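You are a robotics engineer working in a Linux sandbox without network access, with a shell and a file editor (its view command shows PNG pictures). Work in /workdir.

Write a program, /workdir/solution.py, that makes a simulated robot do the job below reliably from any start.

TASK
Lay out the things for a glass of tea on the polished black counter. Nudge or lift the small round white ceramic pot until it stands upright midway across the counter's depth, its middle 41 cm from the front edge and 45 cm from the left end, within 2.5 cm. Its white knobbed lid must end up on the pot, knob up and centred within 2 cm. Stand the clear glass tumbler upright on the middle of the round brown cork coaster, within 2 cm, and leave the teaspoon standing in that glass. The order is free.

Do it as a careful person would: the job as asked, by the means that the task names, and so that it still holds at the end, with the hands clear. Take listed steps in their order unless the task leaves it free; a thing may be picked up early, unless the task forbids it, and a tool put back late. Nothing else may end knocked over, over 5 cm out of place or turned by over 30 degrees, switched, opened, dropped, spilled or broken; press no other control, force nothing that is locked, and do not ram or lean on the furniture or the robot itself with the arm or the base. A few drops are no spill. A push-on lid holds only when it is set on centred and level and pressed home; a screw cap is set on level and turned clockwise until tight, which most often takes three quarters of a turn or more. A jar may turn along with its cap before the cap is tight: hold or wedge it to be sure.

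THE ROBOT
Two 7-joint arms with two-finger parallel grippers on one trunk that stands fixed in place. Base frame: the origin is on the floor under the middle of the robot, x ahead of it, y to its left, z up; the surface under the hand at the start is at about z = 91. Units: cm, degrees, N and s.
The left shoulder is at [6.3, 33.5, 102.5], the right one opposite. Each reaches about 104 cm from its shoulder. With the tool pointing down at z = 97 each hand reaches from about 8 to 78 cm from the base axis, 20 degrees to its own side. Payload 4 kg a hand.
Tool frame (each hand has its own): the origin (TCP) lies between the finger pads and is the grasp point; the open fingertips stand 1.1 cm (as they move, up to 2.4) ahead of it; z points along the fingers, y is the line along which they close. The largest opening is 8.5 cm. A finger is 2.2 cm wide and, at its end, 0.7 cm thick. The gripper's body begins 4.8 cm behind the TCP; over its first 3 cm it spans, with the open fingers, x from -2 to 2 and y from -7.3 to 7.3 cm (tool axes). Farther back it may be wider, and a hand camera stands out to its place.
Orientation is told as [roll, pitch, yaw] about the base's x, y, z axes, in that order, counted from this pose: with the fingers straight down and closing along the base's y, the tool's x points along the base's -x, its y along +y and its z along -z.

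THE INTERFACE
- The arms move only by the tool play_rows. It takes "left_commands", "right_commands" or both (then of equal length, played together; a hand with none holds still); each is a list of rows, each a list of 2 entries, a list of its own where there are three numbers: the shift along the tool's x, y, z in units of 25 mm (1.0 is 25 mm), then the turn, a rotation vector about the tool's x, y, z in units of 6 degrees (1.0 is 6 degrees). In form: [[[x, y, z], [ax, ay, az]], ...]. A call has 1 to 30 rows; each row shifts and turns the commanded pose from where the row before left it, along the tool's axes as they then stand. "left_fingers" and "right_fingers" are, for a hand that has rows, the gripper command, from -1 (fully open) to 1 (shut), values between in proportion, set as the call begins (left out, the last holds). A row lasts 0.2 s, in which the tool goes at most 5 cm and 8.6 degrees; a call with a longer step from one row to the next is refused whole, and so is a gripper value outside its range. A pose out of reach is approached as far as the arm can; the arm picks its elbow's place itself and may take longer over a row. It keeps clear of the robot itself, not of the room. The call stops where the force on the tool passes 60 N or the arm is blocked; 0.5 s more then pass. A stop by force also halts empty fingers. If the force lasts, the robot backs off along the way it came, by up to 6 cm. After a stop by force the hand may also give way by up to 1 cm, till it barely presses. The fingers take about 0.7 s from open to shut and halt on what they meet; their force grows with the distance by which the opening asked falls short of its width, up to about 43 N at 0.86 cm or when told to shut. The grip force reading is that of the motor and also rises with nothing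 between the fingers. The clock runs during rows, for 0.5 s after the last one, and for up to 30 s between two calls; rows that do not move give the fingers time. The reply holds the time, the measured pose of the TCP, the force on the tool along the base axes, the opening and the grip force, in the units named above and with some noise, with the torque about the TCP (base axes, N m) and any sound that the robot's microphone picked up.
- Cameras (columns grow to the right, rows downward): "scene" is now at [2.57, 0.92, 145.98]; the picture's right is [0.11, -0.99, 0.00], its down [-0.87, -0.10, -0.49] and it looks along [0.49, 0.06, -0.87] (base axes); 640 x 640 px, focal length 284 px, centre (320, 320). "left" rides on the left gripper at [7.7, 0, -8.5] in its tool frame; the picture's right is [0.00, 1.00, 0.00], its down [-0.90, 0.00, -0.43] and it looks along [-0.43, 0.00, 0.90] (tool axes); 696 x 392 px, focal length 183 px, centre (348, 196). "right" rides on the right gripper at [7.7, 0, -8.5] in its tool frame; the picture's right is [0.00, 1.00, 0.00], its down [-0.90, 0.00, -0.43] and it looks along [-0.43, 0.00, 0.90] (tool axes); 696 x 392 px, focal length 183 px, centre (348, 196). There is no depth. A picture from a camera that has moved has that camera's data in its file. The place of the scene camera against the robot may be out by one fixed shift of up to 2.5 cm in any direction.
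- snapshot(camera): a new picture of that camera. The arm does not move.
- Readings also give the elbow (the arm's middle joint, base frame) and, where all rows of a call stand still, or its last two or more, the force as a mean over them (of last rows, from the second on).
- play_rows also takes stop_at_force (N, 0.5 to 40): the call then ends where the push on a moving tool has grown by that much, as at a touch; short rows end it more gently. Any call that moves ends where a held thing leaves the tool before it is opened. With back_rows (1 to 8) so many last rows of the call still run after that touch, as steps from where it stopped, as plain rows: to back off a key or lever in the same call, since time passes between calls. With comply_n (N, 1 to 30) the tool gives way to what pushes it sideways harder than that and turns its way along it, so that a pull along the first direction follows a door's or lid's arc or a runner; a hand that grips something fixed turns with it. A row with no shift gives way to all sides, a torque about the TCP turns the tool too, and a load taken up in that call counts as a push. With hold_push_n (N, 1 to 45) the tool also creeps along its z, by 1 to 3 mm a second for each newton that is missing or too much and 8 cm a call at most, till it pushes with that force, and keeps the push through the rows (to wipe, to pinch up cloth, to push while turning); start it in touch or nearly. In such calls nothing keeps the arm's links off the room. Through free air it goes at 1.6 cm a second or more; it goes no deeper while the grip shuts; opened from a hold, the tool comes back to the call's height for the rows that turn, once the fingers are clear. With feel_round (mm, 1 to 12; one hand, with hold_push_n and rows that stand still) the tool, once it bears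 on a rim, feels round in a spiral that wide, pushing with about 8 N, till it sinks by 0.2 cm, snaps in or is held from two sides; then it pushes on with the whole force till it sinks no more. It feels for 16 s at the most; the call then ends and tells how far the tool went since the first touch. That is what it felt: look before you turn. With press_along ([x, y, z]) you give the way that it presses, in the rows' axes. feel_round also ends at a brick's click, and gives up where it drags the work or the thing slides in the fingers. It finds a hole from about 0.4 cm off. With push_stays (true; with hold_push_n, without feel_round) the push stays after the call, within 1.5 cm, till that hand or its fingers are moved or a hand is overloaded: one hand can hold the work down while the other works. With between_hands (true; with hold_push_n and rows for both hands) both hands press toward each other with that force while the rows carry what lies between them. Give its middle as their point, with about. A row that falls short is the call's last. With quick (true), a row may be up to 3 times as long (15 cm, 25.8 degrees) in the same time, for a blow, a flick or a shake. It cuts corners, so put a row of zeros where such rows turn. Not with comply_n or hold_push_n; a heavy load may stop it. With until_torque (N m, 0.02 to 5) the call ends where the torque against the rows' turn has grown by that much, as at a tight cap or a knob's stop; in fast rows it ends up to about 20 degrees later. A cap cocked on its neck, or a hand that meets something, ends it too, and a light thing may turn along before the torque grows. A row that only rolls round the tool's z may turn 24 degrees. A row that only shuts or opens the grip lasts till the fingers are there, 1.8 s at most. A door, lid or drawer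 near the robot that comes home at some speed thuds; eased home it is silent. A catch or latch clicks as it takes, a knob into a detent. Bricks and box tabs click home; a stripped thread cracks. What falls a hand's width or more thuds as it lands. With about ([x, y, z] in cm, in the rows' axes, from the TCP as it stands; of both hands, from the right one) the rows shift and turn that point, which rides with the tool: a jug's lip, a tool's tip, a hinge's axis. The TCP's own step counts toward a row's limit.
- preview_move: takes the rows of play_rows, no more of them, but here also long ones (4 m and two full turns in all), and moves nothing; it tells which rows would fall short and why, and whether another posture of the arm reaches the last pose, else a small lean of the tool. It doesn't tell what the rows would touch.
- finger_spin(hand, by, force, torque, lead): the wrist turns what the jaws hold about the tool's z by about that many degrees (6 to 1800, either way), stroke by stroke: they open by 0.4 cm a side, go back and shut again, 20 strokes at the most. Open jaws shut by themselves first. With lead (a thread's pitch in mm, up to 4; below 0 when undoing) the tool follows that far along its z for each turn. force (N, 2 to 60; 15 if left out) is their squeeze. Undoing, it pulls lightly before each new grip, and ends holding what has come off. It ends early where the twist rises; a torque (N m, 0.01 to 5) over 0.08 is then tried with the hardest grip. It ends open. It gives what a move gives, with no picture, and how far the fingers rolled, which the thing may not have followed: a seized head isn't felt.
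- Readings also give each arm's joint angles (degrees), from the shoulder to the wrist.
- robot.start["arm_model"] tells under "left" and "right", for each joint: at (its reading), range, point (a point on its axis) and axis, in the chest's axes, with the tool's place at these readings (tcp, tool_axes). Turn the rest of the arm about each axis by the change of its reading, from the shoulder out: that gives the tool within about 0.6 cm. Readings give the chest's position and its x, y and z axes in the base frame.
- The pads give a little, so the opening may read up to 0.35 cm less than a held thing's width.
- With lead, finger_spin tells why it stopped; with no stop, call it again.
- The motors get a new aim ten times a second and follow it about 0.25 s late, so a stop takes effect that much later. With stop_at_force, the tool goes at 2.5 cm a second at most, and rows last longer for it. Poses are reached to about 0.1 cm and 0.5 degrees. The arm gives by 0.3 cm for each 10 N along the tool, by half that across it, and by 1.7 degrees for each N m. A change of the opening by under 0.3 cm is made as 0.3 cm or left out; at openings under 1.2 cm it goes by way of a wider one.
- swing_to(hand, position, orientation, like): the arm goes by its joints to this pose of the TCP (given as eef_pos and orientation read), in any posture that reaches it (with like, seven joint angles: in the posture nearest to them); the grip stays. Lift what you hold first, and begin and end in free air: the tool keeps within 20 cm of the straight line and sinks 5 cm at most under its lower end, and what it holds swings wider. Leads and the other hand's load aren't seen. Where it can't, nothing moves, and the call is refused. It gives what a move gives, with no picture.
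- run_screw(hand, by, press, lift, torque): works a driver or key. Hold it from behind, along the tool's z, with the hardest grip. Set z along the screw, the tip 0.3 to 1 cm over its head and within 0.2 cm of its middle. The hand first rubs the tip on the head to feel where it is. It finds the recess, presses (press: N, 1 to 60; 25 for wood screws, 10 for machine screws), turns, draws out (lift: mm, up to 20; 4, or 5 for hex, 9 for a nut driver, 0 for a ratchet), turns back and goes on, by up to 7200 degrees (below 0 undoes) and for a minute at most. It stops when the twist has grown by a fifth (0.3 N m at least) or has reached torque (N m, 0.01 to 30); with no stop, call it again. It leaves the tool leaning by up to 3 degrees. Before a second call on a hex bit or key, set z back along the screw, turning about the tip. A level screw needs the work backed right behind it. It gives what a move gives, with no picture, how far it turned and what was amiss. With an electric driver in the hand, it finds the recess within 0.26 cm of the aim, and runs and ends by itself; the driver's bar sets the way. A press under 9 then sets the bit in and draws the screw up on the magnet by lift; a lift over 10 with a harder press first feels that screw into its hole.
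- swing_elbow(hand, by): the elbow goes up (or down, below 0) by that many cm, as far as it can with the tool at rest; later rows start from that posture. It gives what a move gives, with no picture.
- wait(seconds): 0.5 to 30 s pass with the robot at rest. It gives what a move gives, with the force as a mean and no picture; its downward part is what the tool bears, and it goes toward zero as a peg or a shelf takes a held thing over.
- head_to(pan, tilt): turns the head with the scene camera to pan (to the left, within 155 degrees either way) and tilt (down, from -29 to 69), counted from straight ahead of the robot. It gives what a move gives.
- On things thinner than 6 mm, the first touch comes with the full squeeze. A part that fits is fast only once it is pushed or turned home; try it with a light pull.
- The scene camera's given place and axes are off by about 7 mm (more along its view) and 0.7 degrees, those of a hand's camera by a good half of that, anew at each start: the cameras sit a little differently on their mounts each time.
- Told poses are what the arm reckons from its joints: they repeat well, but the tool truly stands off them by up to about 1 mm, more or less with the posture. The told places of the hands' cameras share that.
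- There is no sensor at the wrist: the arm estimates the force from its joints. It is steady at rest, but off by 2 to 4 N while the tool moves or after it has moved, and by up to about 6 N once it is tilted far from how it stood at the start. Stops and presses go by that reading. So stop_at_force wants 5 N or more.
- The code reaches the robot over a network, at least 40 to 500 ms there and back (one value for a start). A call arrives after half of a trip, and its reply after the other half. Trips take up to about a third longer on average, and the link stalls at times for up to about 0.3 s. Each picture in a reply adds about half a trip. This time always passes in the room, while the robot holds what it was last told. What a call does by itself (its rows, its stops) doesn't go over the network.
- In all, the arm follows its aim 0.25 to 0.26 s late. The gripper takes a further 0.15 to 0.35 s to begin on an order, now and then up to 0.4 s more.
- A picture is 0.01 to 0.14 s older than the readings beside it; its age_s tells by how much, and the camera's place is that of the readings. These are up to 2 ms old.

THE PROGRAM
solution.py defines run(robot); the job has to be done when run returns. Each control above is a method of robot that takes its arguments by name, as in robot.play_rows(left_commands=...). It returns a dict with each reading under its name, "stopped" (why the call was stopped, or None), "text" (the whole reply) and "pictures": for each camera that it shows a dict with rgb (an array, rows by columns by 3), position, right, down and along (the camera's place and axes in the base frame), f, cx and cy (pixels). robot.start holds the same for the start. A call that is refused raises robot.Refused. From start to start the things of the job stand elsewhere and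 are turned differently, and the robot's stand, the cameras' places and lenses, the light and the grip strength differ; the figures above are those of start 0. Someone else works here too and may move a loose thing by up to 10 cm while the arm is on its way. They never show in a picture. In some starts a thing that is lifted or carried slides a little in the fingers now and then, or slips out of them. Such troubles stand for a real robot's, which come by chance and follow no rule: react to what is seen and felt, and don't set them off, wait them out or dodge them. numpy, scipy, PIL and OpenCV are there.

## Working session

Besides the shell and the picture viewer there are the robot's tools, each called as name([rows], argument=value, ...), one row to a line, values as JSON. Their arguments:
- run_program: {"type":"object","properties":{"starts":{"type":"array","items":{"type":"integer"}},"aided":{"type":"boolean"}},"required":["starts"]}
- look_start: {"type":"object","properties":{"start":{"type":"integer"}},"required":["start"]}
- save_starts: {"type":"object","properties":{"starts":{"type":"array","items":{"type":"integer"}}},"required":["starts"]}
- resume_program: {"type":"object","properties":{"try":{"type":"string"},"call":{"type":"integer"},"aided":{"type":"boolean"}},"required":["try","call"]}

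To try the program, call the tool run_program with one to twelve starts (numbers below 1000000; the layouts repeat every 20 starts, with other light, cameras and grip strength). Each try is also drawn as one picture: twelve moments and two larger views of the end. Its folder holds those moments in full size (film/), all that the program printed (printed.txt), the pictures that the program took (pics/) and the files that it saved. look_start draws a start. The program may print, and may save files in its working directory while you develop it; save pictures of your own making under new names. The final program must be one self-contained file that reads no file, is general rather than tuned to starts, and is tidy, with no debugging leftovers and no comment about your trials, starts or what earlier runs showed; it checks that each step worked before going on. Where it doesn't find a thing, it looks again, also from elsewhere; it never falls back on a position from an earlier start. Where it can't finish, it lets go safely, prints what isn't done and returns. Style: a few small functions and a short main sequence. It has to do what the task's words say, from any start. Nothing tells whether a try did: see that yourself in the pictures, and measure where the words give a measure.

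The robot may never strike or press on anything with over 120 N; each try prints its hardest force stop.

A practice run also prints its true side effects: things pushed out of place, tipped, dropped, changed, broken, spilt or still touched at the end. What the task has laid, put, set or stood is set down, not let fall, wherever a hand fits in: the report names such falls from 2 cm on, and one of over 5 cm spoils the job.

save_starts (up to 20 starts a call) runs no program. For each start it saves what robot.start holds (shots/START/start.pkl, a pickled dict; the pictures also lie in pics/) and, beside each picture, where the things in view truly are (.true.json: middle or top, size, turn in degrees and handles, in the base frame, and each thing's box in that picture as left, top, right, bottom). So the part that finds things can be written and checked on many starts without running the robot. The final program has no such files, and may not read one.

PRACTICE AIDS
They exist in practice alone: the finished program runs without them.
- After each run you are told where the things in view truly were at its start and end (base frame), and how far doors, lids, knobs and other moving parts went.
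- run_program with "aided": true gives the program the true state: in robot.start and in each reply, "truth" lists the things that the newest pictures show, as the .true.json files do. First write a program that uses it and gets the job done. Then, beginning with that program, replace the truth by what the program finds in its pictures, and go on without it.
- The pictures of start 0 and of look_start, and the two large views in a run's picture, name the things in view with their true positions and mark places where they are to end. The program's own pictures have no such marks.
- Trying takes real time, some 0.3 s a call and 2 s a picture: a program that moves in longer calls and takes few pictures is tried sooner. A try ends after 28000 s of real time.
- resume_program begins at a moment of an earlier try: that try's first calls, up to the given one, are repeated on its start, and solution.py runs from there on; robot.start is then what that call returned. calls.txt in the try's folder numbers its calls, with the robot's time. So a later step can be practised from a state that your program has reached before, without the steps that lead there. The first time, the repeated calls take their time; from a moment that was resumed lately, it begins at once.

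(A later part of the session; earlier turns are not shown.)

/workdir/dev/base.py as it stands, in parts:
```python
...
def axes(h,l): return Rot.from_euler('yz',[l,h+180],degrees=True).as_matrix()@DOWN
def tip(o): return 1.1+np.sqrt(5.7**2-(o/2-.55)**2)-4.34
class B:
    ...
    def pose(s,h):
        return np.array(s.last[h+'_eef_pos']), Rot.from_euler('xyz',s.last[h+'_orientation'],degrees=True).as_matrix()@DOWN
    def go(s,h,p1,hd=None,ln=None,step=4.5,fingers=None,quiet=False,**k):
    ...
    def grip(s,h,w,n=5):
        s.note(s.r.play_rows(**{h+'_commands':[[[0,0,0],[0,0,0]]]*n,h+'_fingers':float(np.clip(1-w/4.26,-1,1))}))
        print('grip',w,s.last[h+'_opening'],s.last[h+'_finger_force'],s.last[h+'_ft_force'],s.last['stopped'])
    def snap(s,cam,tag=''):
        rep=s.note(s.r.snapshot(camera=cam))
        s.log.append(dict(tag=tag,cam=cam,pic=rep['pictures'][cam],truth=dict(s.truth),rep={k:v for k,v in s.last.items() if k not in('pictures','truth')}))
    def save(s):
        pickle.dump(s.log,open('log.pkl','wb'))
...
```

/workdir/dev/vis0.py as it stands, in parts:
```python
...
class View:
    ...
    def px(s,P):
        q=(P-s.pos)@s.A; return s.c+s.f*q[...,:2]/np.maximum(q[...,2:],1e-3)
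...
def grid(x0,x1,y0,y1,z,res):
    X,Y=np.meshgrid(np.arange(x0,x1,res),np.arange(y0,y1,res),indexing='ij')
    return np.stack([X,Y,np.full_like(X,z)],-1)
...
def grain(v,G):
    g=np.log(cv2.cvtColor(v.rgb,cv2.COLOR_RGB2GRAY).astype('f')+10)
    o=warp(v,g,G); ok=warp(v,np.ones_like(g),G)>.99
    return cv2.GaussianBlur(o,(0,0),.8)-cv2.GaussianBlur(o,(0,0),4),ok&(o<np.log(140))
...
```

View /workdir/pics/sheet.png

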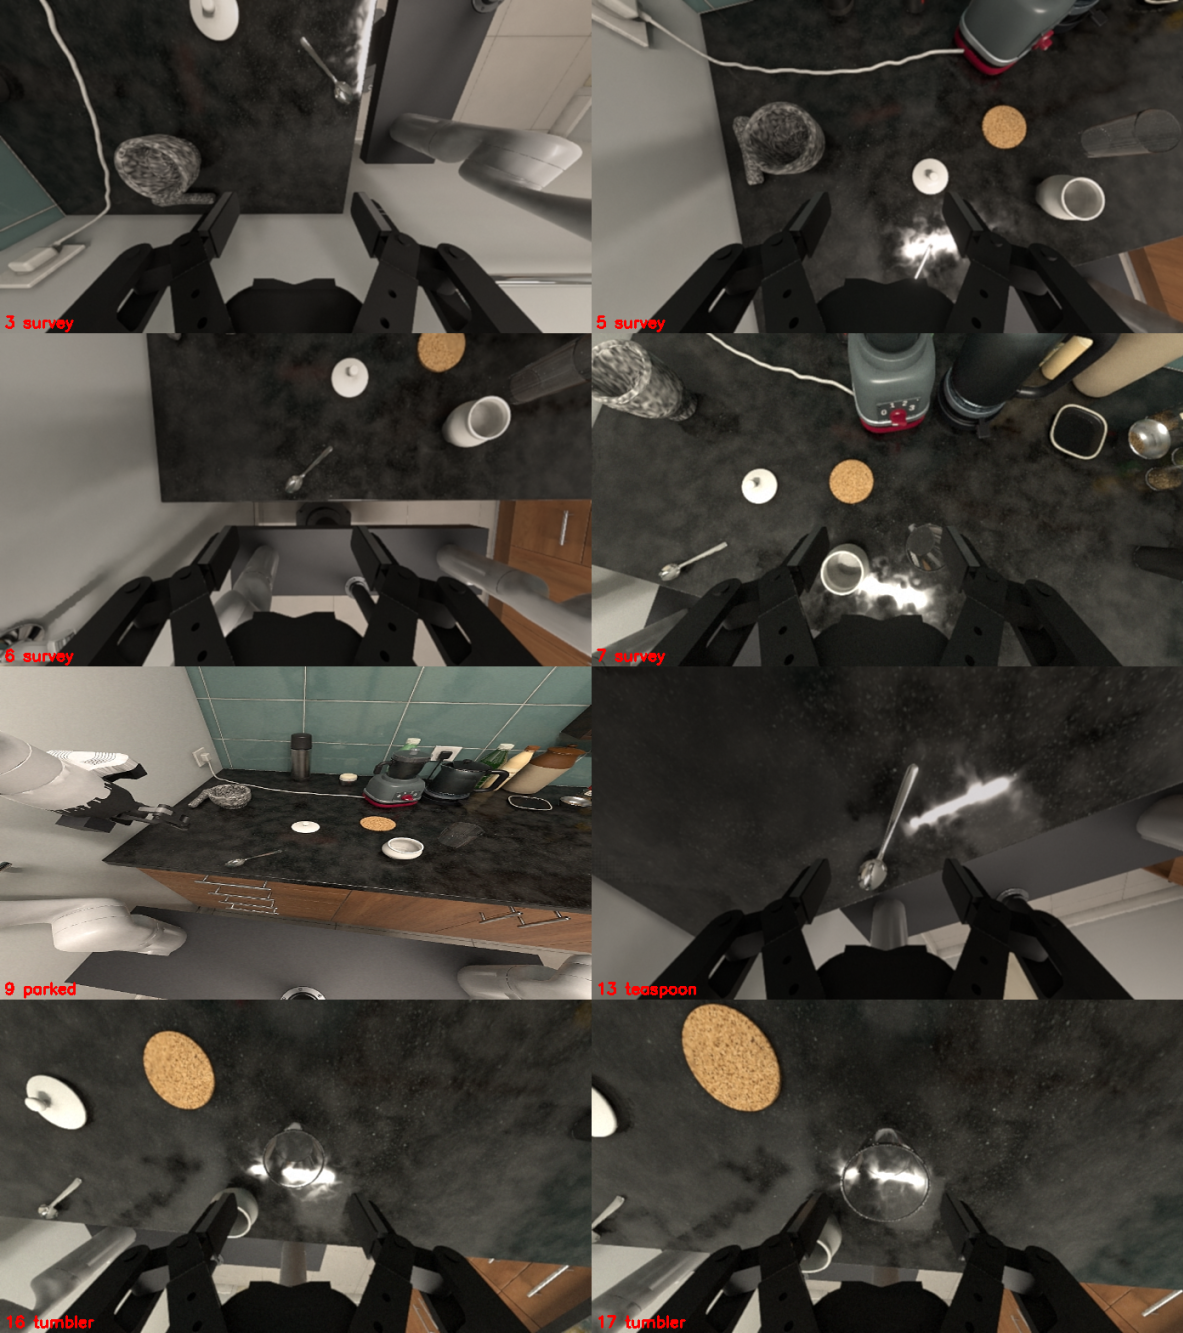

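```bash
cd /workdir; cat > /tmp/g.py <<'E'
import sys; sys.path.insert(0,'dev')
from vis0 import *
L=pickle.load(open('runs/005_start0/log.pkl','rb')); M=pickle.load(open('/tmp/M5.pkl','rb'))
for c in M: M[c][0]=0
def plane(i,name,ex,w=5.5,h=(-1,11),S=45):
    l=L[i]; v=View(l['pic'],M[l['cam']]); c=np.array(l['truth'][name]['centre']); c[2]=91
    if ex is None:
        d=c-v.pos; ex=np.array([d[1],-d[0],0]); ex/=np.linalg.norm(ex)
    a,b=np.meshgrid(np.arange(-w,w,1/S),np.arange(h[1],h[0],-1/S))
    G=c+a[...,None]*ex+b[...,None]*np.array([0,0,1])
    uv=v.px(G).astype('f'); im=cv2.remap(v.rgb[:,:,::-1],uv[...,0],uv[...,1],cv2.INTER_CUBIC)
    for x in range(-int(w),int(w)+1):
        for z in range(h[0]+1,h[1]): cv2.circle(im,(int((x+w)*S),int((h[1]-z)*S)),2 if x and z else 3,(0,0,255) if x and z else (0,255,0),-1)
    return im
a=np.hstack([plane(9,'tumbler',None),plane(10,'sugar bowl',None),plane(11,'sugar bowl lid',None)])
e=np.array([np.cos(np.radians(-5)),np.sin(np.radians(-5)),0])
b=np.hstack([plane(10,'teaspoon',e,8.25,(-1,4)),plane(11,'teaspoon',e,8.25,(-1,4))])
W=min(a.shape[1],b.shape[1]); cv2.imwrite('pics/sheet.png',np.vstack([a[:,:W],b[:,:W]]))
E
python3 /tmp/g.py
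```

```text
(no output)
```

View /workdir/pics/sheet.png

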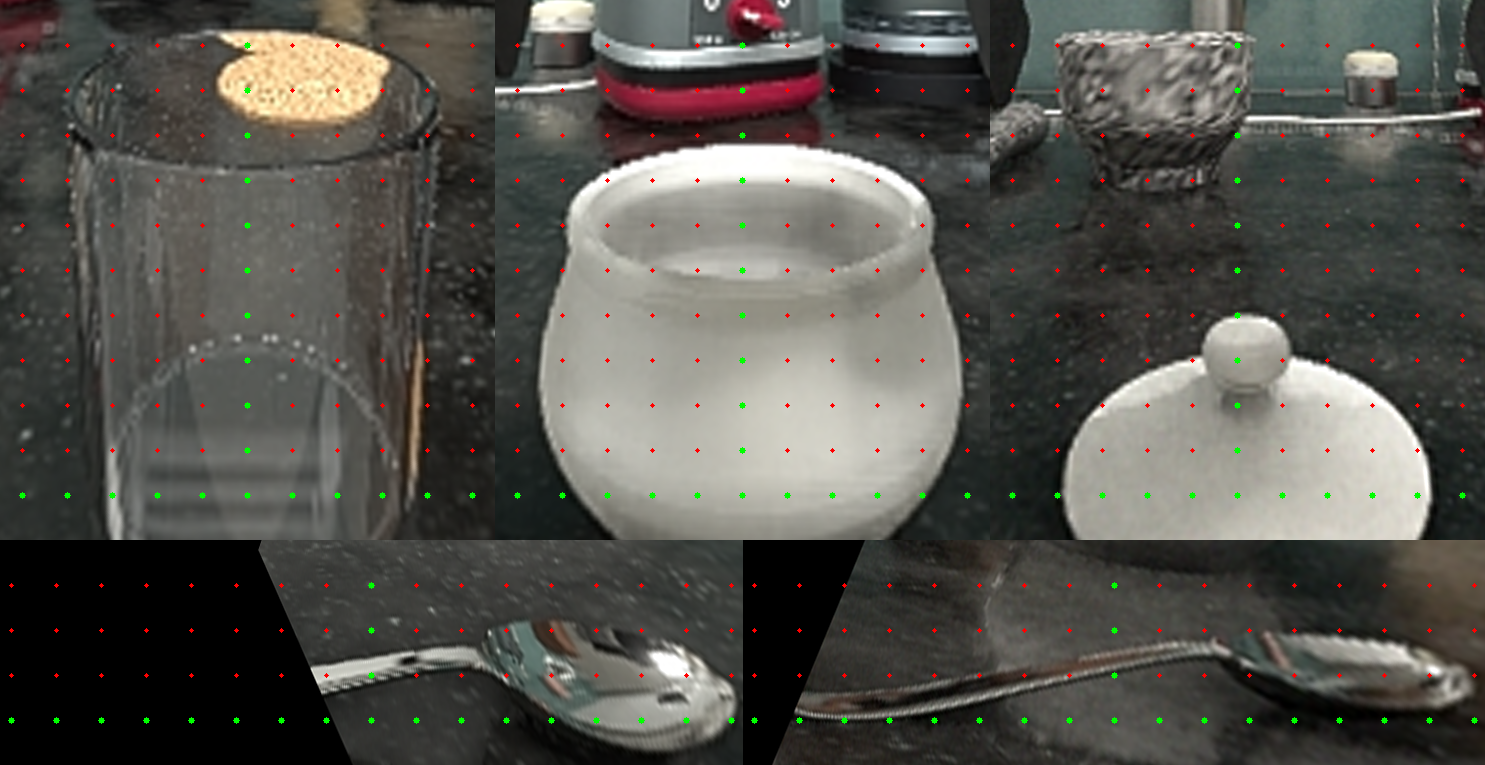

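```bash
cd /workdir; cat > /tmp/b.py <<'E'
import sys; sys.path.insert(0,'dev')
from vis0 import *
import itertools
A=pickle.load(open('dev/M6.pkl','rb'))
ims=[]
for s in [2,5,7,9,12,14]:
    L=pickle.load(open(f'runs/006_start{s}/log.pkl','rb'))
    V=[View(l['pic'],A[s][l['cam']]) for l in L if l['cam']!='scene' and l['tag'] in('start','survey')]
    G=grid(15,100,-60,65,91,.25)
    T=[grain(v,G) for v in V]
    best=np.zeros(G.shape[:2],'f')
    bl=lambda a:cv2.GaussianBlur(a,(0,0),4)
    for (a,oa),(b,ob) in itertools.combinations(T,2):
        n=2*bl(a*b)/(bl(a*a+b*b)+1e-5)*(bl((oa&ob).astype('f'))>.9)
        best=np.maximum(best,n)
    im=cv2.applyColorMap((np.clip(best,0,1)*255).astype('u1'),cv2.COLORMAP_VIRIDIS); im[best<.55]//=4
    for n,t in L[8]['truth'].items():
        if 'size' in t and 'centre' in t: cv2.circle(im,(int((t['centre'][1]+60)*4),int((t['centre'][0]-15)*4)),int(t['size'][1]*2),(0,0,255),1)
    ims.append(im[::-1,::-1])
cv2.imwrite('pics/sheet.png',np.vstack([np.hstack(ims[:3]),np.hstack(ims[3:])]))
E
python3 /tmp/b.py
```

```text
(no output)
```

View /workdir/pics/sheet.png

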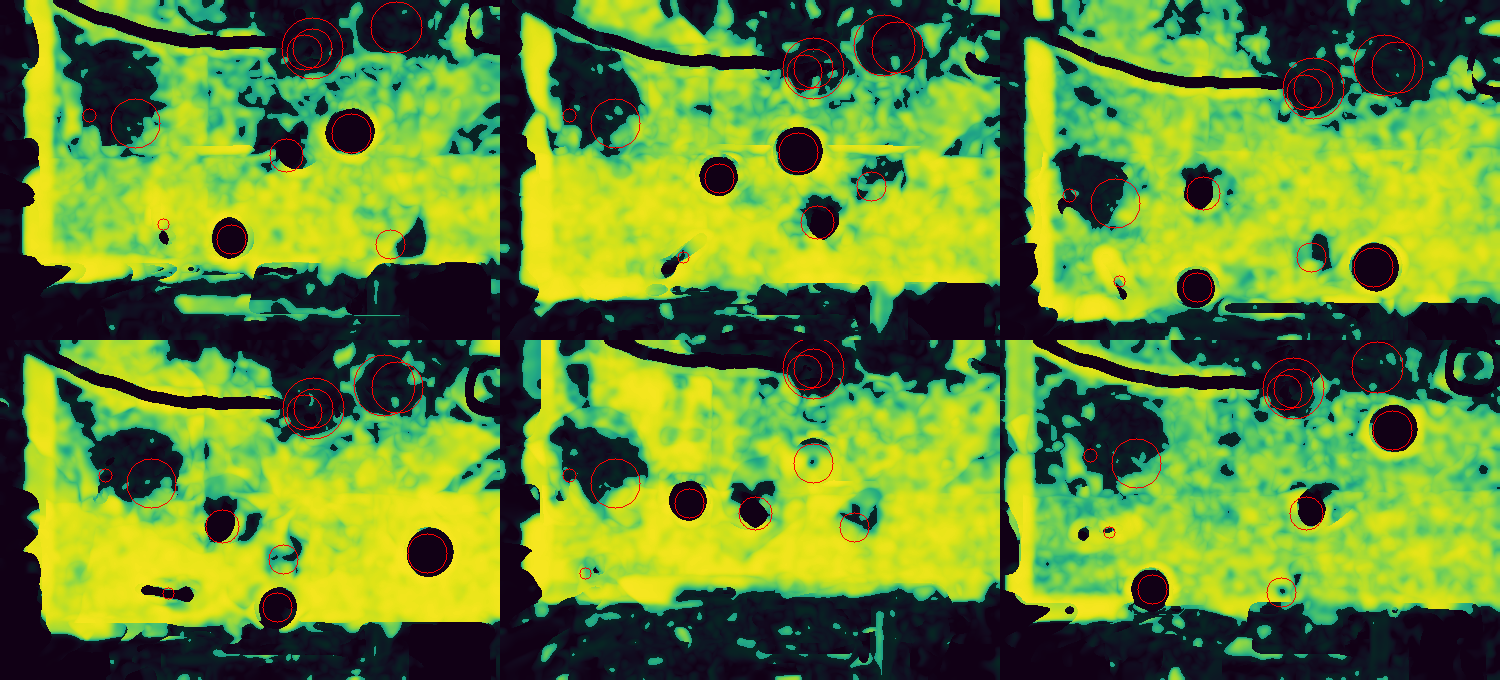

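```bash
cd /workdir; cat > /tmp/b.py <<'E'
import sys; sys.path.insert(0,'dev')
from vis0 import *
import itertools
A=pickle.load(open('dev/M6.pkl','rb'))
ims=[]
for s in [2,5,7,9,12,14]:
    L=pickle.load(open(f'runs/006_start{s}/log.pkl','rb'))
    V=[View(l['pic'],A[s][l['cam']]) for l in L if l['cam']!='scene' and l['tag'] in('start','survey')]
    G=grid(15,100,-60,65,91,.25)
    T=[grain(v,G) for v in V]
    T=[(a/np.sqrt(cv2.GaussianBlur(a*a,(0,0),3)+1e-4),o) for a,o in T]
    best=np.zeros((len(V),)+G.shape[:2],'f')
    bl=lambda a:cv2.GaussianBlur(a,(0,0),5)
    for i,j in itertools.combinations(range(len(V)),2):
        (a,oa),(b,ob)=T[i],T[j]
        n=2*bl(a*b)/(bl(a*a+b*b)+1e-2)*(bl((oa&ob).astype('f'))>.9)
        best[i]=np.maximum(best[i],n); best[j]=np.maximum(best[j],n)
    occ=[]
    for z in (94,99):
        free=np.zeros(G.shape[:2],'f')
        for v,b in zip(V,best):
            k=(v.pos[2]-91)/(v.pos[2]-z); H=((v.pos+(G-v.pos)*k-G[0,0])/.25).astype('f')
            free=np.maximum(free,cv2.remap(b,H[...,1],H[...,0],cv2.INTER_LINEAR))
        occ.append(cv2.morphologyEx((free<.55).astype('u1'),cv2.MORPH_OPEN,np.ones((9,9),'u1')))
    im=np.stack([occ[0]*200,occ[1]*200,occ[0]*0],-1).astype('u1')
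    for n,t in L[8]['truth'].items():
        if 'size' in t and 'centre' in t: cv2.circle(im,(int((t['centre'][1]+60)*4),int((t['centre'][0]-15)*4)),int(t['size'][1]*2),(0,0,255),1)
    ims.append(im[::-1,::-1])
cv2.imwrite('pics/sheet.png',np.vstack([np.hstack(ims[:3]),np.hstack(ims[3:])]))
E
python3 /tmp/b.py
```

```text
(no output)
```

View /workdir/pics/sheet.png

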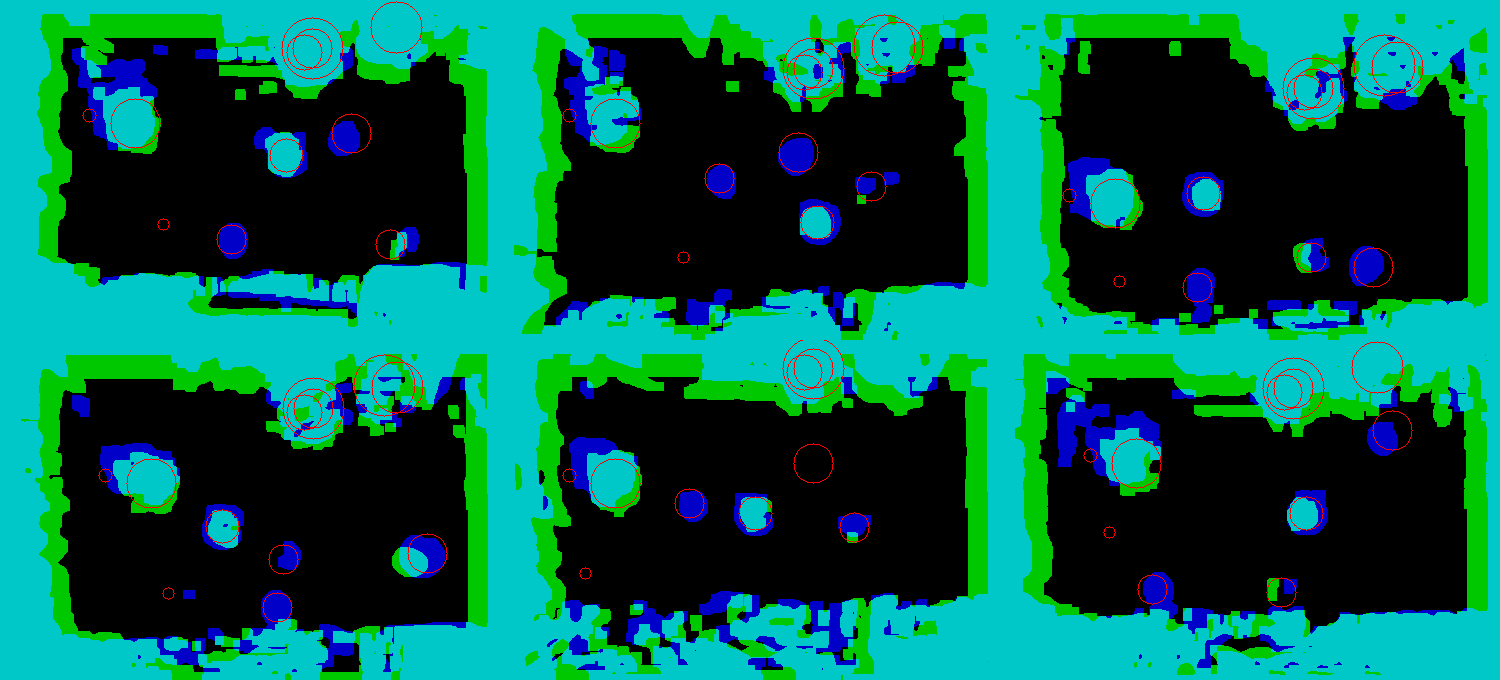

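```bash
cd /workdir; cat dev/base.py > solution.py; cat >> solution.py <<'E'
import sys
S={'left':1,'right':-1}
def azi(h,p): return np.degrees(np.arctan2(p[1]-33.5*S[h],p[0]-6.3))
def reach(h,p,hd,ln):
    z=axes(hd,ln)[:,2]; w=p-31*z-np.array([6.3,33.5*S[h],102.5]); return 30<np.linalg.norm(w)<72
def st(b,n):
    b.snap('scene'); b.log.pop(); t=b.truth[n]; print('   TRUE',n,t['centre'],t['yaw'],t['tilt'],t['foot_top_z'])
def carry(b,h,n,pz,depth,width,opening,dst,lift):
    up=np.array([0,0,1.])
    c=b.T(n)
    ln=next(l for l in (0,10,20,30,40) if all(reach(h,np.array([p[0],p[1],108]),azi(h,p),l) for p in (c,dst)))
    def tcp(p,z): return np.array([p[0],p[1],z])-(tip(width)-depth)*axes(azi(h,p),ln)[:,2]
    b.go(h,tcp(c,108),azi(h,c),ln,fingers=1-opening/4.26,quiet=True)
    for _ in range(3):
        b.go(h,tcp(c,91+pz+3.5),azi(h,c),ln,quiet=True); b.snap(h,n); c2=b.T(n)
        if np.linalg.norm(c2-c)<.2:break
        print('moved',c2-c); c=c2; b.go(h,b.pose(h)[0]*[1,1,0]+108*up,quiet=True); b.go(h,tcp(c,108),azi(h,c),ln,quiet=True)
    b.go(h,tcp(c,91+pz),step=.5,stop_at_force=8,quiet=True); b.grip(h,0); st(b,n)
    b.go(h,tcp(c,91+pz+lift),step=1.5,quiet=True); b.snap(h,n+' held');st(b,n)
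    s=b.go(h,tcp(dst,91+pz+lift),azi(h,dst),step=2.5,quiet=True); print(b.last[h+'_opening'],b.last[h+'_finger_force']); b.snap(h,n+' over');st(b,n)
    if s: 
        b.grip(h,opening); b.go(h,b.pose(h)[0]*[1,1,0]+110*up,quiet=True); st(b,n); return False
    b.go(h,tcp(dst,dst[2]+pz+1),step=1.5,quiet=True)
    b.go(h,tcp(dst,dst[2]+pz-1),step=.2,stop_at_force=5,quiet=True); print('down at',b.pose(h)[0]-tcp(dst,dst[2]+pz),b.last[h+'_ft_force'])
    b.grip(h,opening); b.go(h,tcp(dst,108),step=2.5,quiet=True); b.snap(h,n+' set'); st(b,n); return True
def spoon(b):
    up=np.array([0,0,1.]); h='left'; n='teaspoon'; be=25
    def at():
        t=b.truth[n]; y=t['yaw']; u=np.array([np.cos(np.radians(y)),np.sin(np.radians(y)),0]); p=np.array(t['centre'])-3.2*u; p[2]=91.5
        y=(y-azi(h,p)+180)%360-180+azi(h,p); return p-(2.4-.6)*axes(y,be)[:,2],y,u,p
    p,y,u,q=at()
    b.go(h,p*[1,1,0]+108*up,y,be,fingers=1-3/4.26,quiet=True); b.go(h,p+3*up,quiet=True); b.snap(h,n)
    p,y,u,q=at(); b.go(h,p+2*up,y,quiet=True)
    b.go(h,p-up,step=.2,stop_at_force=5,quiet=True); print('touch',b.pose(h)[0]-p,b.last[h+'_ft_force'])
    b.go(h,b.pose(h)[0]+.15*up,quiet=True); print(b.pose(h)[0]-p,b.last[h+'_ft_force']); b.grip(h,0); st(b,n)
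    P,R=b.pose(h); t=R.T@(q+10.65*u+.3*up-P)
    b.go(h,P*[1,1,0]+106*up,step=2,quiet=True); b.snap(h,n+' held'); st(b,n)
    g=b.T('tumbler'); g[2]+=-4.6+1.2; l2=-(90-be-15)
    for d in (120,135,150,105,90):
        h2=azi(h,g)+d*(1 if y>azi(h,p) else -1); R2=axes(h2,l2); e=g+1.3*np.array([np.cos(np.radians(h2)),np.sin(np.radians(h2)),0])-R2@t
        if reach(h,e+10*up,h2,l2): break
    b.go(h,P*[1,1,0]+(e[2]+10)*up,quiet=True)
    s=b.go(h,e+10*up,h2,l2,step=3); b.snap(h,n+' over'); st(b,n)
    if s: return False
    b.go(h,e+1*up,step=.5,stop_at_force=6,quiet=True); b.go(h,e-.5*up,step=.2,stop_at_force=5,quiet=True); print('in',b.pose(h)[0]-e); b.snap(h,n+' in'); st(b,n)
    b.grip(h,3); b.go(h,b.pose(h)[0]-7*R2[:,2],step=2,quiet=True);  b.snap(h,n+' set'); st(b,n); b.go(h,b.pose(h)[0]*[1,1,0]+116*up,quiet=True); return True
def run(robot):
    sys.stdout=open('out.txt','w')
    b=B(robot)
    for h,s in S.items(): b.go(h,[42,32*s,118],-90*s,0,quiet=True); b.snap(h,'survey')
    for h,s in S.items():
        b.go(h,[55,20*s,116],-15*s,30,quiet=True); b.snap(h,'survey')
        b.go(h,[38,30*s,118],0,0,quiet=True); b.snap(h,'survey')
    t=b.truth['granite counter']['top']; goal=np.array([t[0]+2,t[1]+50,91])
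    try:
        c=b.T('coaster'); c[2]=91.6
        any(carry(b,'right','tumbler',9.1,2.2,7.9,8.52,c,11) for _ in range(2))
        b.go('right',[30,-62,118],-30,0,quiet=True)
        any(carry(b,'left','sugar bowl',6.2,.9,7.75,8.52,goal,11) for _ in range(2))
        c=b.T('sugar bowl'); c[2]=91+5.9
        any(carry(b,'left','sugar bowl lid',2.9,.7,1.8,4,c,11) for _ in range(2))
        any(spoon(b) for _ in range(2))
    finally:
        b.save(); sys.stdout.flush()
E
```

```text
(no output)
```

run_program(starts=[3,5,6,9], aided=true)

```text
start 3: the program ran to its end; ended at 129 s after 91 calls; force stops 0; side effects: none; picture: runs/007_start3/film.png
truly, at the start (base frame, cm): sugar bowl middle [51.9, 3.4, 94.2], turned -142.0 degrees; granite counter top [67.0, -40.0, 91.0], turned -90.0 degrees; sugar bowl lid middle [39.8, 28.9, 92.8], turned 144.0 degrees; tumbler middle [34.2, 6.5, 95.6], turned -13.0 degrees; coaster middle [61.1, -18.6, 91.3], turned 76.0 degrees; teaspoon middle [50.3, 27.0, 91.8], turned 88.0 degrees; glass top [34.2, 6.5, 92.2], turned -13.0 degrees; mortar middle [64.0, 40.1, 95.5], turned -90.0 degrees; top drawer middle [52.2, 24.0, 77.9], slid to 0.0 (shut 0.0, open 47.5)
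truly, at the end (base frame, cm): sugar bowl middle [68.9, 9.9, 94.2], turned -129.0 degrees; granite counter top [67.0, -40.0, 91.0], turned -90.0 degrees; sugar bowl lid middle [68.8, 9.9, 98.6], turned 131.0 degrees; tumbler middle [61.1, -18.6, 96.2], turned -53.0 degrees; coaster middle [61.1, -18.6, 91.3], turned 76.0 degrees; teaspoon middle [61.3, -20.2, 98.7], turned 94.0 degrees; glass top [61.1, -18.6, 92.8], turned -53.0 degrees; grinder jar lid middle [82.9, -13.3, 117.2], turned 115.0 degrees; grinder jar middle [81.9, -11.1, 110.9], turned 115.0 degrees; grinder dial middle [75.2, -16.9, 98.2], turned to 0.0 degrees (shut 0.0, open 144.0); mixer grinder middle [82.9, -13.3, 98.8], turned -65.0 degrees; kettle lid middle [88.5, -31.5, 110.5], turned to -0.0 degrees (shut 0.0, open 82.0); kettle switch middle [79.3, -34.8, 94.8], turned to 0.0 degrees (shut 0.0, open 14.0); kettle middle [88.1, -34.3, 101.4], turned -98.0 degrees; bottle cap middle [101.2, -15.0, 116.8], turned -70.0 degrees; kettle base middle [88.5, -31.1, 92.1], turned -98.0 degrees
truly, parts that move: top drawer slides from 0 (shut) to 475 (open) mm: 0 at the start, 0 to 0 on the way, 0 at the end; grinder dial turns from 0 (shut) to 144 (open) degrees: 0 at the start, 0 to 0 on the way, 0 at the end; kettle switch turns from 0 (shut) to 14 (open) degrees: 0 at the start, 0 to 0 on the way, 0 at the end; second drawer slides from 0 (shut) to 475 (open) mm: 0 at the start, 0 to 0 on the way, 0 at the end; kettle lid turns from 0 (shut) to 82 (open) degrees: -0 at the start, -0 to -0 on the way, -0 at the end; timer dial turns from 0 (shut) to 355 (open) degrees: 0 at the start, 0 to 0 on the way, 0 at the end; third drawer slides from 0 (shut) to 475 (open) mm: 0 at the start, 0 to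 0 on the way, 0 at the end

start 5: the program ran to its end; ended at 161 s after 91 calls; force stops 0; side effects: none; picture: runs/007_start5/film.png
truly, at the start (base frame, cm): sugar bowl middle [44.4, -14.5, 94.2], turned 145.0 degrees; granite counter top [67.0, -40.0, 91.0], turned -90.0 degrees; sugar bowl lid middle [55.3, 10.1, 92.8], turned -55.0 degrees; tumbler middle [53.3, -28.0, 95.6], turned 7.0 degrees; coaster middle [61.9, -9.7, 91.3], turned 6.0 degrees; teaspoon middle [35.7, 19.0, 91.8], turned 134.0 degrees; glass top [53.3, -28.0, 92.2], turned 7.0 degrees; top drawer middle [52.2, 24.0, 77.9], slid to 0.0 (shut 0.0, open 47.5)
truly, at the end (base frame, cm): sugar bowl middle [69.0, 10.0, 94.2], turned 176.0 degrees; granite counter top [67.0, -40.0, 91.0], turned -90.0 degrees; sugar bowl lid middle [69.0, 10.0, 98.6], turned -50.0 degrees; tumbler middle [61.8, -9.7, 96.2], turned 23.0 degrees; coaster middle [61.9, -9.7, 91.3], turned 6.0 degrees; teaspoon middle [61.5, -11.3, 98.7], turned 82.0 degrees; glass top [61.8, -9.7, 92.8], turned 23.0 degrees; grinder jar middle [81.9, -11.1, 110.9], turned 115.0 degrees; grinder jar lid middle [82.9, -13.3, 117.2], turned 115.0 degrees; grinder dial middle [75.2, -16.9, 98.2], turned to 0.0 degrees (shut 0.0, open 144.0); mixer grinder middle [82.9, -13.3, 98.8], turned -65.0 degrees; kettle lid middle [88.5, -31.5, 110.5], turned to -0.0 degrees (shut 0.0, open 82.0); bottle cap middle [101.2, -15.0, 116.8], turned -70.0 degrees; kettle switch middle [79.3, -34.8, 94.8], turned to 0.0 degrees (shut 0.0, open 14.0); timer dial middle [98.0, 1.5, 95.8], turned to 0.0 degrees (shut 0.0, open 355.0); water bottle middle [101.2, -15.0, 104.1], turned -70.0 degrees
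truly, parts that move: top drawer slides from 0 (shut) to 475 (open) mm: 0 at the start, 0 to 0 on the way, 0 at the end; grinder dial turns from 0 (shut) to 144 (open) degrees: 0 at the start, 0 to 0 on the way, 0 at the end; kettle switch turns from 0 (shut) to 14 (open) degrees: 0 at the start, 0 to 0 on the way, 0 at the end; kettle lid turns from 0 (shut) to 82 (open) degrees: -0 at the start, -0 to -0 on the way, -0 at the end; timer dial turns from 0 (shut) to 355 (open) degrees: 0 at the start, 0 to 0 on the way, 0 at the end; second drawer slides from 0 (shut) to 475 (open) mm: 0 at the start, 0 to 0 on the way, 0 at the end

start 6: the program ran to its end; ended at 129 s after 95 calls; force stops 0; side effects: none; picture: runs/007_start6/film.png
truly, at the start (base frame, cm): sugar bowl middle [40.4, -5.4, 94.2], turned -57.0 degrees; granite counter top [67.0, -40.0, 91.0], turned -90.0 degrees; sugar bowl lid middle [47.3, 22.7, 92.8], turned 37.0 degrees; tumbler middle [55.9, -11.0, 95.6], turned -127.0 degrees; coaster middle [56.7, -26.6, 91.3], turned -144.0 degrees; teaspoon middle [39.9, 7.9, 91.8], turned 24.0 degrees; glass top [55.9, -11.0, 92.2], turned -127.0 degrees; mortar middle [64.0, 24.6, 95.5], turned -90.0 degrees
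truly, at the end (base frame, cm): sugar bowl middle [69.0, 10.0, 94.2], turned -30.0 degrees; granite counter top [67.0, -40.0, 91.0], turned -90.0 degrees; sugar bowl lid middle [68.9, 10.0, 99.0], turned 24.0 degrees; tumbler middle [56.7, -26.5, 96.2], turned -144.0 degrees; coaster middle [56.7, -26.6, 91.3], turned -144.0 degrees; teaspoon middle [56.5, -28.2, 98.7], turned 85.0 degrees; glass top [56.7, -26.5, 92.8], turned -144.0 degrees; grinder dial middle [75.2, -16.9, 98.2], turned to 0.0 degrees (shut 0.0, open 144.0); grinder jar middle [81.9, -11.1, 110.9], turned 115.0 degrees; mixer grinder middle [82.9, -13.3, 98.8], turned -65.0 degrees; kettle lid middle [88.5, -31.5, 110.5], turned to -0.0 degrees (shut 0.0, open 82.0); kettle switch middle [79.3, -34.8, 94.8], turned to 0.0 degrees (shut 0.0, open 14.0); kettle middle [88.1, -34.3, 101.4], turned -98.0 degrees; kettle base middle [88.5, -31.1, 92.1], turned -98.0 degrees; steel tumbler middle [62.5, -78.0, 95.7], turned -90.0 degrees
truly, parts that move: top drawer slides from 0 (shut) to 475 (open) mm: 0 at the start, 0 to 0 on the way, 0 at the end; grinder dial turns from 0 (shut) to 144 (open) degrees: 0 at the start, 0 to 0 on the way, 0 at the end; kettle switch turns from 0 (shut) to 14 (open) degrees: 0 at the start, 0 to 0 on the way, 0 at the end; kettle lid turns from 0 (shut) to 82 (open) degrees: -0 at the start, -0 to -0 on the way, -0 at the end; timer dial turns from 0 (shut) to 355 (open) degrees: 0 at the start, 0 to 0 on the way, 0 at the end; second drawer slides from 0 (shut) to 475 (open) mm: 0 at the start, 0 to 0 on the way, 0 at the end

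start 9: the program crashed; ended at 145 s after 87 calls; force stops 0; side effects: teaspoon is still touched; picture: runs/007_start9/film.png
truly, at the start (base frame, cm): sugar bowl middle [53.3, 9.3, 94.2], turned -140.0 degrees; granite counter top [67.0, -40.0, 91.0], turned -90.0 degrees; sugar bowl lid middle [33.0, -4.5, 92.8], turned 94.0 degrees; tumbler middle [45.2, -5.8, 95.6], turned 167.0 degrees; coaster middle [46.7, -42.0, 91.3], turned 78.0 degrees; teaspoon middle [36.6, 22.8, 91.8], turned -99.0 degrees; mortar middle [64.0, 27.2, 95.5], turned -90.0 degrees; top drawer middle [52.2, 24.0, 77.9], slid to 0.0 (shut 0.0, open 47.5); pestle middle [66.0, 38.7, 92.9], turned -2.0 degrees
truly, at the end (base frame, cm): sugar bowl middle [69.1, 10.0, 94.2], turned -134.0 degrees; granite counter top [67.0, -40.0, 91.0], turned -90.0 degrees; sugar bowl lid middle [69.1, 10.0, 98.6], turned 128.0 degrees; tumbler middle [46.8, -42.1, 96.2], turned 117.0 degrees; coaster middle [46.7, -42.0, 91.3], turned 78.0 degrees; teaspoon middle [41.4, -12.8, 110.3], turned -127.0 degrees; glass top [46.8, -42.1, 92.8], turned 117.0 degrees; grinder dial middle [75.2, -16.9, 98.2], turned to 0.0 degrees (shut 0.0, open 144.0); grinder jar middle [81.9, -11.1, 110.9], turned 115.0 degrees; grinder jar lid middle [82.9, -13.3, 117.2], turned 115.0 degrees; steel tumbler middle [62.5, -78.0, 95.7], turned -90.0 degrees; mixer grinder middle [82.9, -13.3, 98.8], turned -65.0 degrees
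truly, parts that move: top drawer slides from 0 (shut) to 475 (open) mm: 0 at the start, 0 to 0 on the way, 0 at the end; grinder dial turns from 0 (shut) to 144 (open) degrees: 0 at the start, 0 to 0 on the way, 0 at the end; kettle switch turns from 0 (shut) to 14 (open) degrees: 0 at the start, 0 to 0 on the way, 0 at the end; kettle lid turns from 0 (shut) to 82 (open) degrees: -0 at the start, -0 to -0 on the way, -0 at the end; second drawer slides from 0 (shut) to 475 (open) mm: 0 at the start, 0 to 0 on the way, 0 at the end; timer dial turns from 0 (shut) to 355 (open) degrees: 0 at the start, 0 to 0 on the way, 0 at the end
Traceback (most recent call last):
  File "solution.py", line 101, in run
    any(spoon(b) for _ in range(2))
    ~~~^^^^^^^^^^^^^^^^^^^^^^^^^^^^
  File "solution.py", line 101, in <genexpr>
    any(spoon(b) for _ in range(2))
        ~~~~~^^^
  File "solution.py", line 84, in spoon
    b.go(h,e+1*up,step=.5,stop_at_force=6,quiet=True); b.go(h,e-.5*up,step=.2,stop_at_force=5,quiet=True); print('in',b.pose(h)[0]-e); b.snap(h,n+' in'); st(b,n)
    ~~~~^^^^^^^^^^^^^^^^^^^^^^^^^^^^^^^^^^^^^^^^^^^^^
  File "solution.py", line 27, in go
    s.note(s.r.play_rows(**{h+'_commands':rows[i:i+30]},**k))
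           ~~~~~~~~~~~~~^^^^^^^^^^^^^^^^^^^^^^^^^^^^^^^^^^^^
Refused: row 1 steps farther than a row can; nothing moved
```

```bash
cd /workdir; for s in 6 9; do echo == $s; cut -c1-170 runs/007_start$s/out.txt; done; grep -h -E "STOP.*(left the|slip|held)" runs/007*/out.txt
```

```text
== 6
grip 0 7.8 22.8 [-0.8, 0.5, 2.1] None
   TRUE tumbler [55.9, -11.0, 95.6] -128.0 0 [91.0, 100.2]
   TRUE tumbler [56.0, -10.9, 106.6] -128.0 0 [101.9, 111.2]
7.8 22.2
   TRUE tumbler [56.7, -26.5, 106.7] -144.0 0 [102.1, 111.3]
STOP stopped in row 8 (right hand): the force on the tool changed by as much as was asked; the commanded pose now lies on the row's line, as far along as the tool got
down at [ 0.         -0.01        0.01506831] [0.8, 1.4, -0.4]
grip 8.52 8.53 0.0 [0.9, 1.7, 1.8] None
   TRUE tumbler [56.7, -26.6, 96.2] -144.0 0 [91.6, 100.8]
grip 0 7.72 22.7 [0.3, 1.7, -0.2] None
   TRUE sugar bowl [40.4, -5.4, 94.3] -58.0 0 [91.0, 97.5]
   TRUE sugar bowl [40.4, -5.3, 105.2] -58.0 0 [101.9, 108.5]
7.67 22.7
   TRUE sugar bowl [69.0, 10.0, 105.2] -30.0 0 [101.9, 108.5]
STOP stopped in row 9 (left hand): the force on the tool changed by as much as was asked; the commanded pose now lies on the row's line, as far along as the tool got
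down at [0.02963089 0.00015429 0.08771274] [-0.8, 2.0, -1.1]
grip 8.52 8.53 0.0 [-0.7, 2.1, 0.6] None
   TRUE sugar bowl [69.0, 10.0, 94.2] -30.0 0 [91.0, 97.5]
moved [-0.8  5.7  0. ]
grip 0 1.92 23.2 [-1.8, 0.3, 1.1] None
   TRUE sugar bowl lid [46.5, 28.4, 92.8] 37.0 0 [91.0, 94.6]
   TRUE sugar bowl lid [46.3, 28.5, 103.7] 37.0 0 [101.9, 105.5]
1.92 23.3
   TRUE sugar bowl lid [69.0, 10.1, 103.7] 24.0 0 [101.8, 105.5]
STOP stopped in row 6 (left hand): the force on the tool changed by as much as was asked; the commanded pose now lies on the row's line, as far along as the tool got
down at [-0.0555685  -0.03660511  0.57733071] [-2.4, 1.6, 0.8]
grip 4 4.05 0.1 [-2.8, 1.7, 0.6] None
   TRUE sugar bowl lid [68.9, 10.0, 99.0] 24.0 6 [96.7, 101.3]
STOP stopped in row 10 (left hand): the force on the tool changed by as much as was asked; the commanded pose now lies on the row's line, as far along as the tool got
touch [-0.04170875 -0.10903294  0.45864598] [-1.3, 1.1, 1.3]
[-0.04170875 -0.08903294  0.62864598] [-1.5, 0.4, -0.6]
grip 0 0.89 22.2 [-1.5, 0.4, -0.3] None
   TRUE teaspoon [39.9, 7.9, 91.8] 24.0 0 [91.0, 92.5]
   TRUE teaspoon [39.9, 8.0, 104.0] 24.0 0 [103.2, 104.8]
left -> [ 56.8 -26.4 114.4] [ 84.98327536 -50.        ] got [56.78, -26.36, 114.42] q [38.7, 51.0, 19.1, 29.7, -60.1, 78.7, -113.6] el [32.0, 12.9, 128.81] F [1.3, 3.3, 0
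   TRUE teaspoon [56.7, -27.5, 110.2] 85.0 77 [102.8, 117.7]
in [-0.01389757 -0.03361281 -0.13989971]
   TRUE teaspoon [56.6, -27.5, 100.0] 88.0 78 [92.6, 107.5]
grip 3 2.97 0.0 [1.3, 2.9, 0.5] None
   TRUE teaspoon [56.5, -28.2, 98.7] 85.0 53 [92.2, 105.2]
== 9
grip 0 7.83 21.0 [0.9, -0.7, 3.6] None
   TRUE tumbler [45.2, -5.8, 95.6] 167.0 0 [91.0, 100.2]
   TRUE tumbler [45.3, -5.8, 106.1] 164.0 0 [101.5, 110.8]
7.77 20.0
   TRUE tumbler [46.6, -42.1, 106.1] 117.0 0 [101.4, 110.7]
STOP stopped in row 4 (right hand): the force on the tool changed by as much as was asked; the commanded pose now lies on the row's line, as far along as the tool got
down at [ 0.04       -0.03        0.65506831] [0.4, 0.4, 2.5]
grip 8.52 8.51 0.1 [-0.3, 0.2, 4.1] None
   TRUE tumbler [46.8, -42.1, 96.2] 117.0 0 [91.6, 100.8]
moved [-4.7  2.7  0. ]
grip 0 7.81 20.5 [-0.1, 0.7, -0.8] None
   TRUE sugar bowl [48.6, 12.0, 94.3] -140.0 0 [91.0, 97.5]
   TRUE sugar bowl [48.6, 12.0, 105.2] -140.0 0 [101.9, 108.4]
7.81 20.8
   TRUE sugar bowl [69.1, 10.0, 105.3] -134.0 1 [102.0, 108.6]
STOP stopped in row 9 (left hand): the force on the tool changed by as much as was asked; the commanded pose now lies on the row's line, as far along as the tool got
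down at [-0.00036911  0.05015429 -0.02228726] [0.9, 1.5, -1.8]
grip 8.52 8.51 0.0 [1.0, 1.4, 0.1] None
   TRUE sugar bowl [69.1, 10.0, 94.2] -134.0 0 [91.0, 97.5]
grip 0 2.0 20.3 [1.3, -0.5, -0.4] None
   TRUE sugar bowl lid [32.9, -4.6, 92.8] 94.0 0 [91.0, 94.6]
   TRUE sugar bowl lid [33.1, -4.6, 103.8] 94.0 0 [101.9, 105.6]
2.0 20.7
   TRUE sugar bowl lid [69.2, 9.9, 103.8] 128.0 0 [102.0, 105.7]
STOP stopped in row 9 (left hand): the force on the tool changed by as much as was asked; the commanded pose now lies on the row's line, as far along as the tool got
down at [-0.02551274  0.00354378 -0.18266929] [0.5, 0.7, -0.2]
grip 4 3.96 0.1 [0.5, 0.4, -0.9] None
   TRUE sugar bowl lid [69.1, 10.0, 98.6] 128.0 0 [96.8, 100.4]
STOP stopped in row 11 (left hand): the force on the tool changed by as much as was asked; the commanded pose now lies on the row's line, as far along as the tool got
touch [ 0.100408   -0.00194992  0.45864598] [1.2, -1.5, -0.4]
[0.050408   0.09805008 0.61864598] [0.5, -1.0, -0.4]
grip 0 0.88 20.6 [0.6, -1.0, -0.5] None
   TRUE teaspoon [36.6, 22.8, 91.8] -100.0 0 [91.0, 92.6]
   TRUE teaspoon [36.6, 22.8, 104.1] -100.0 0 [103.3, 104.8]
left -> [ 46.6 -42.2 114.4] [-151.82140989  -50.        ] got [42.33, -11.49, 114.56] q [61.7, 46.6, 15.3, 19.4, 5.9, 117.3, 80.3] el [21.01, 6.3, 131.3] F [0.1, 1.8, -2.
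   TRUE teaspoon [41.4, -12.8, 110.3] -127.0 44 [104.5, 116.1]
```

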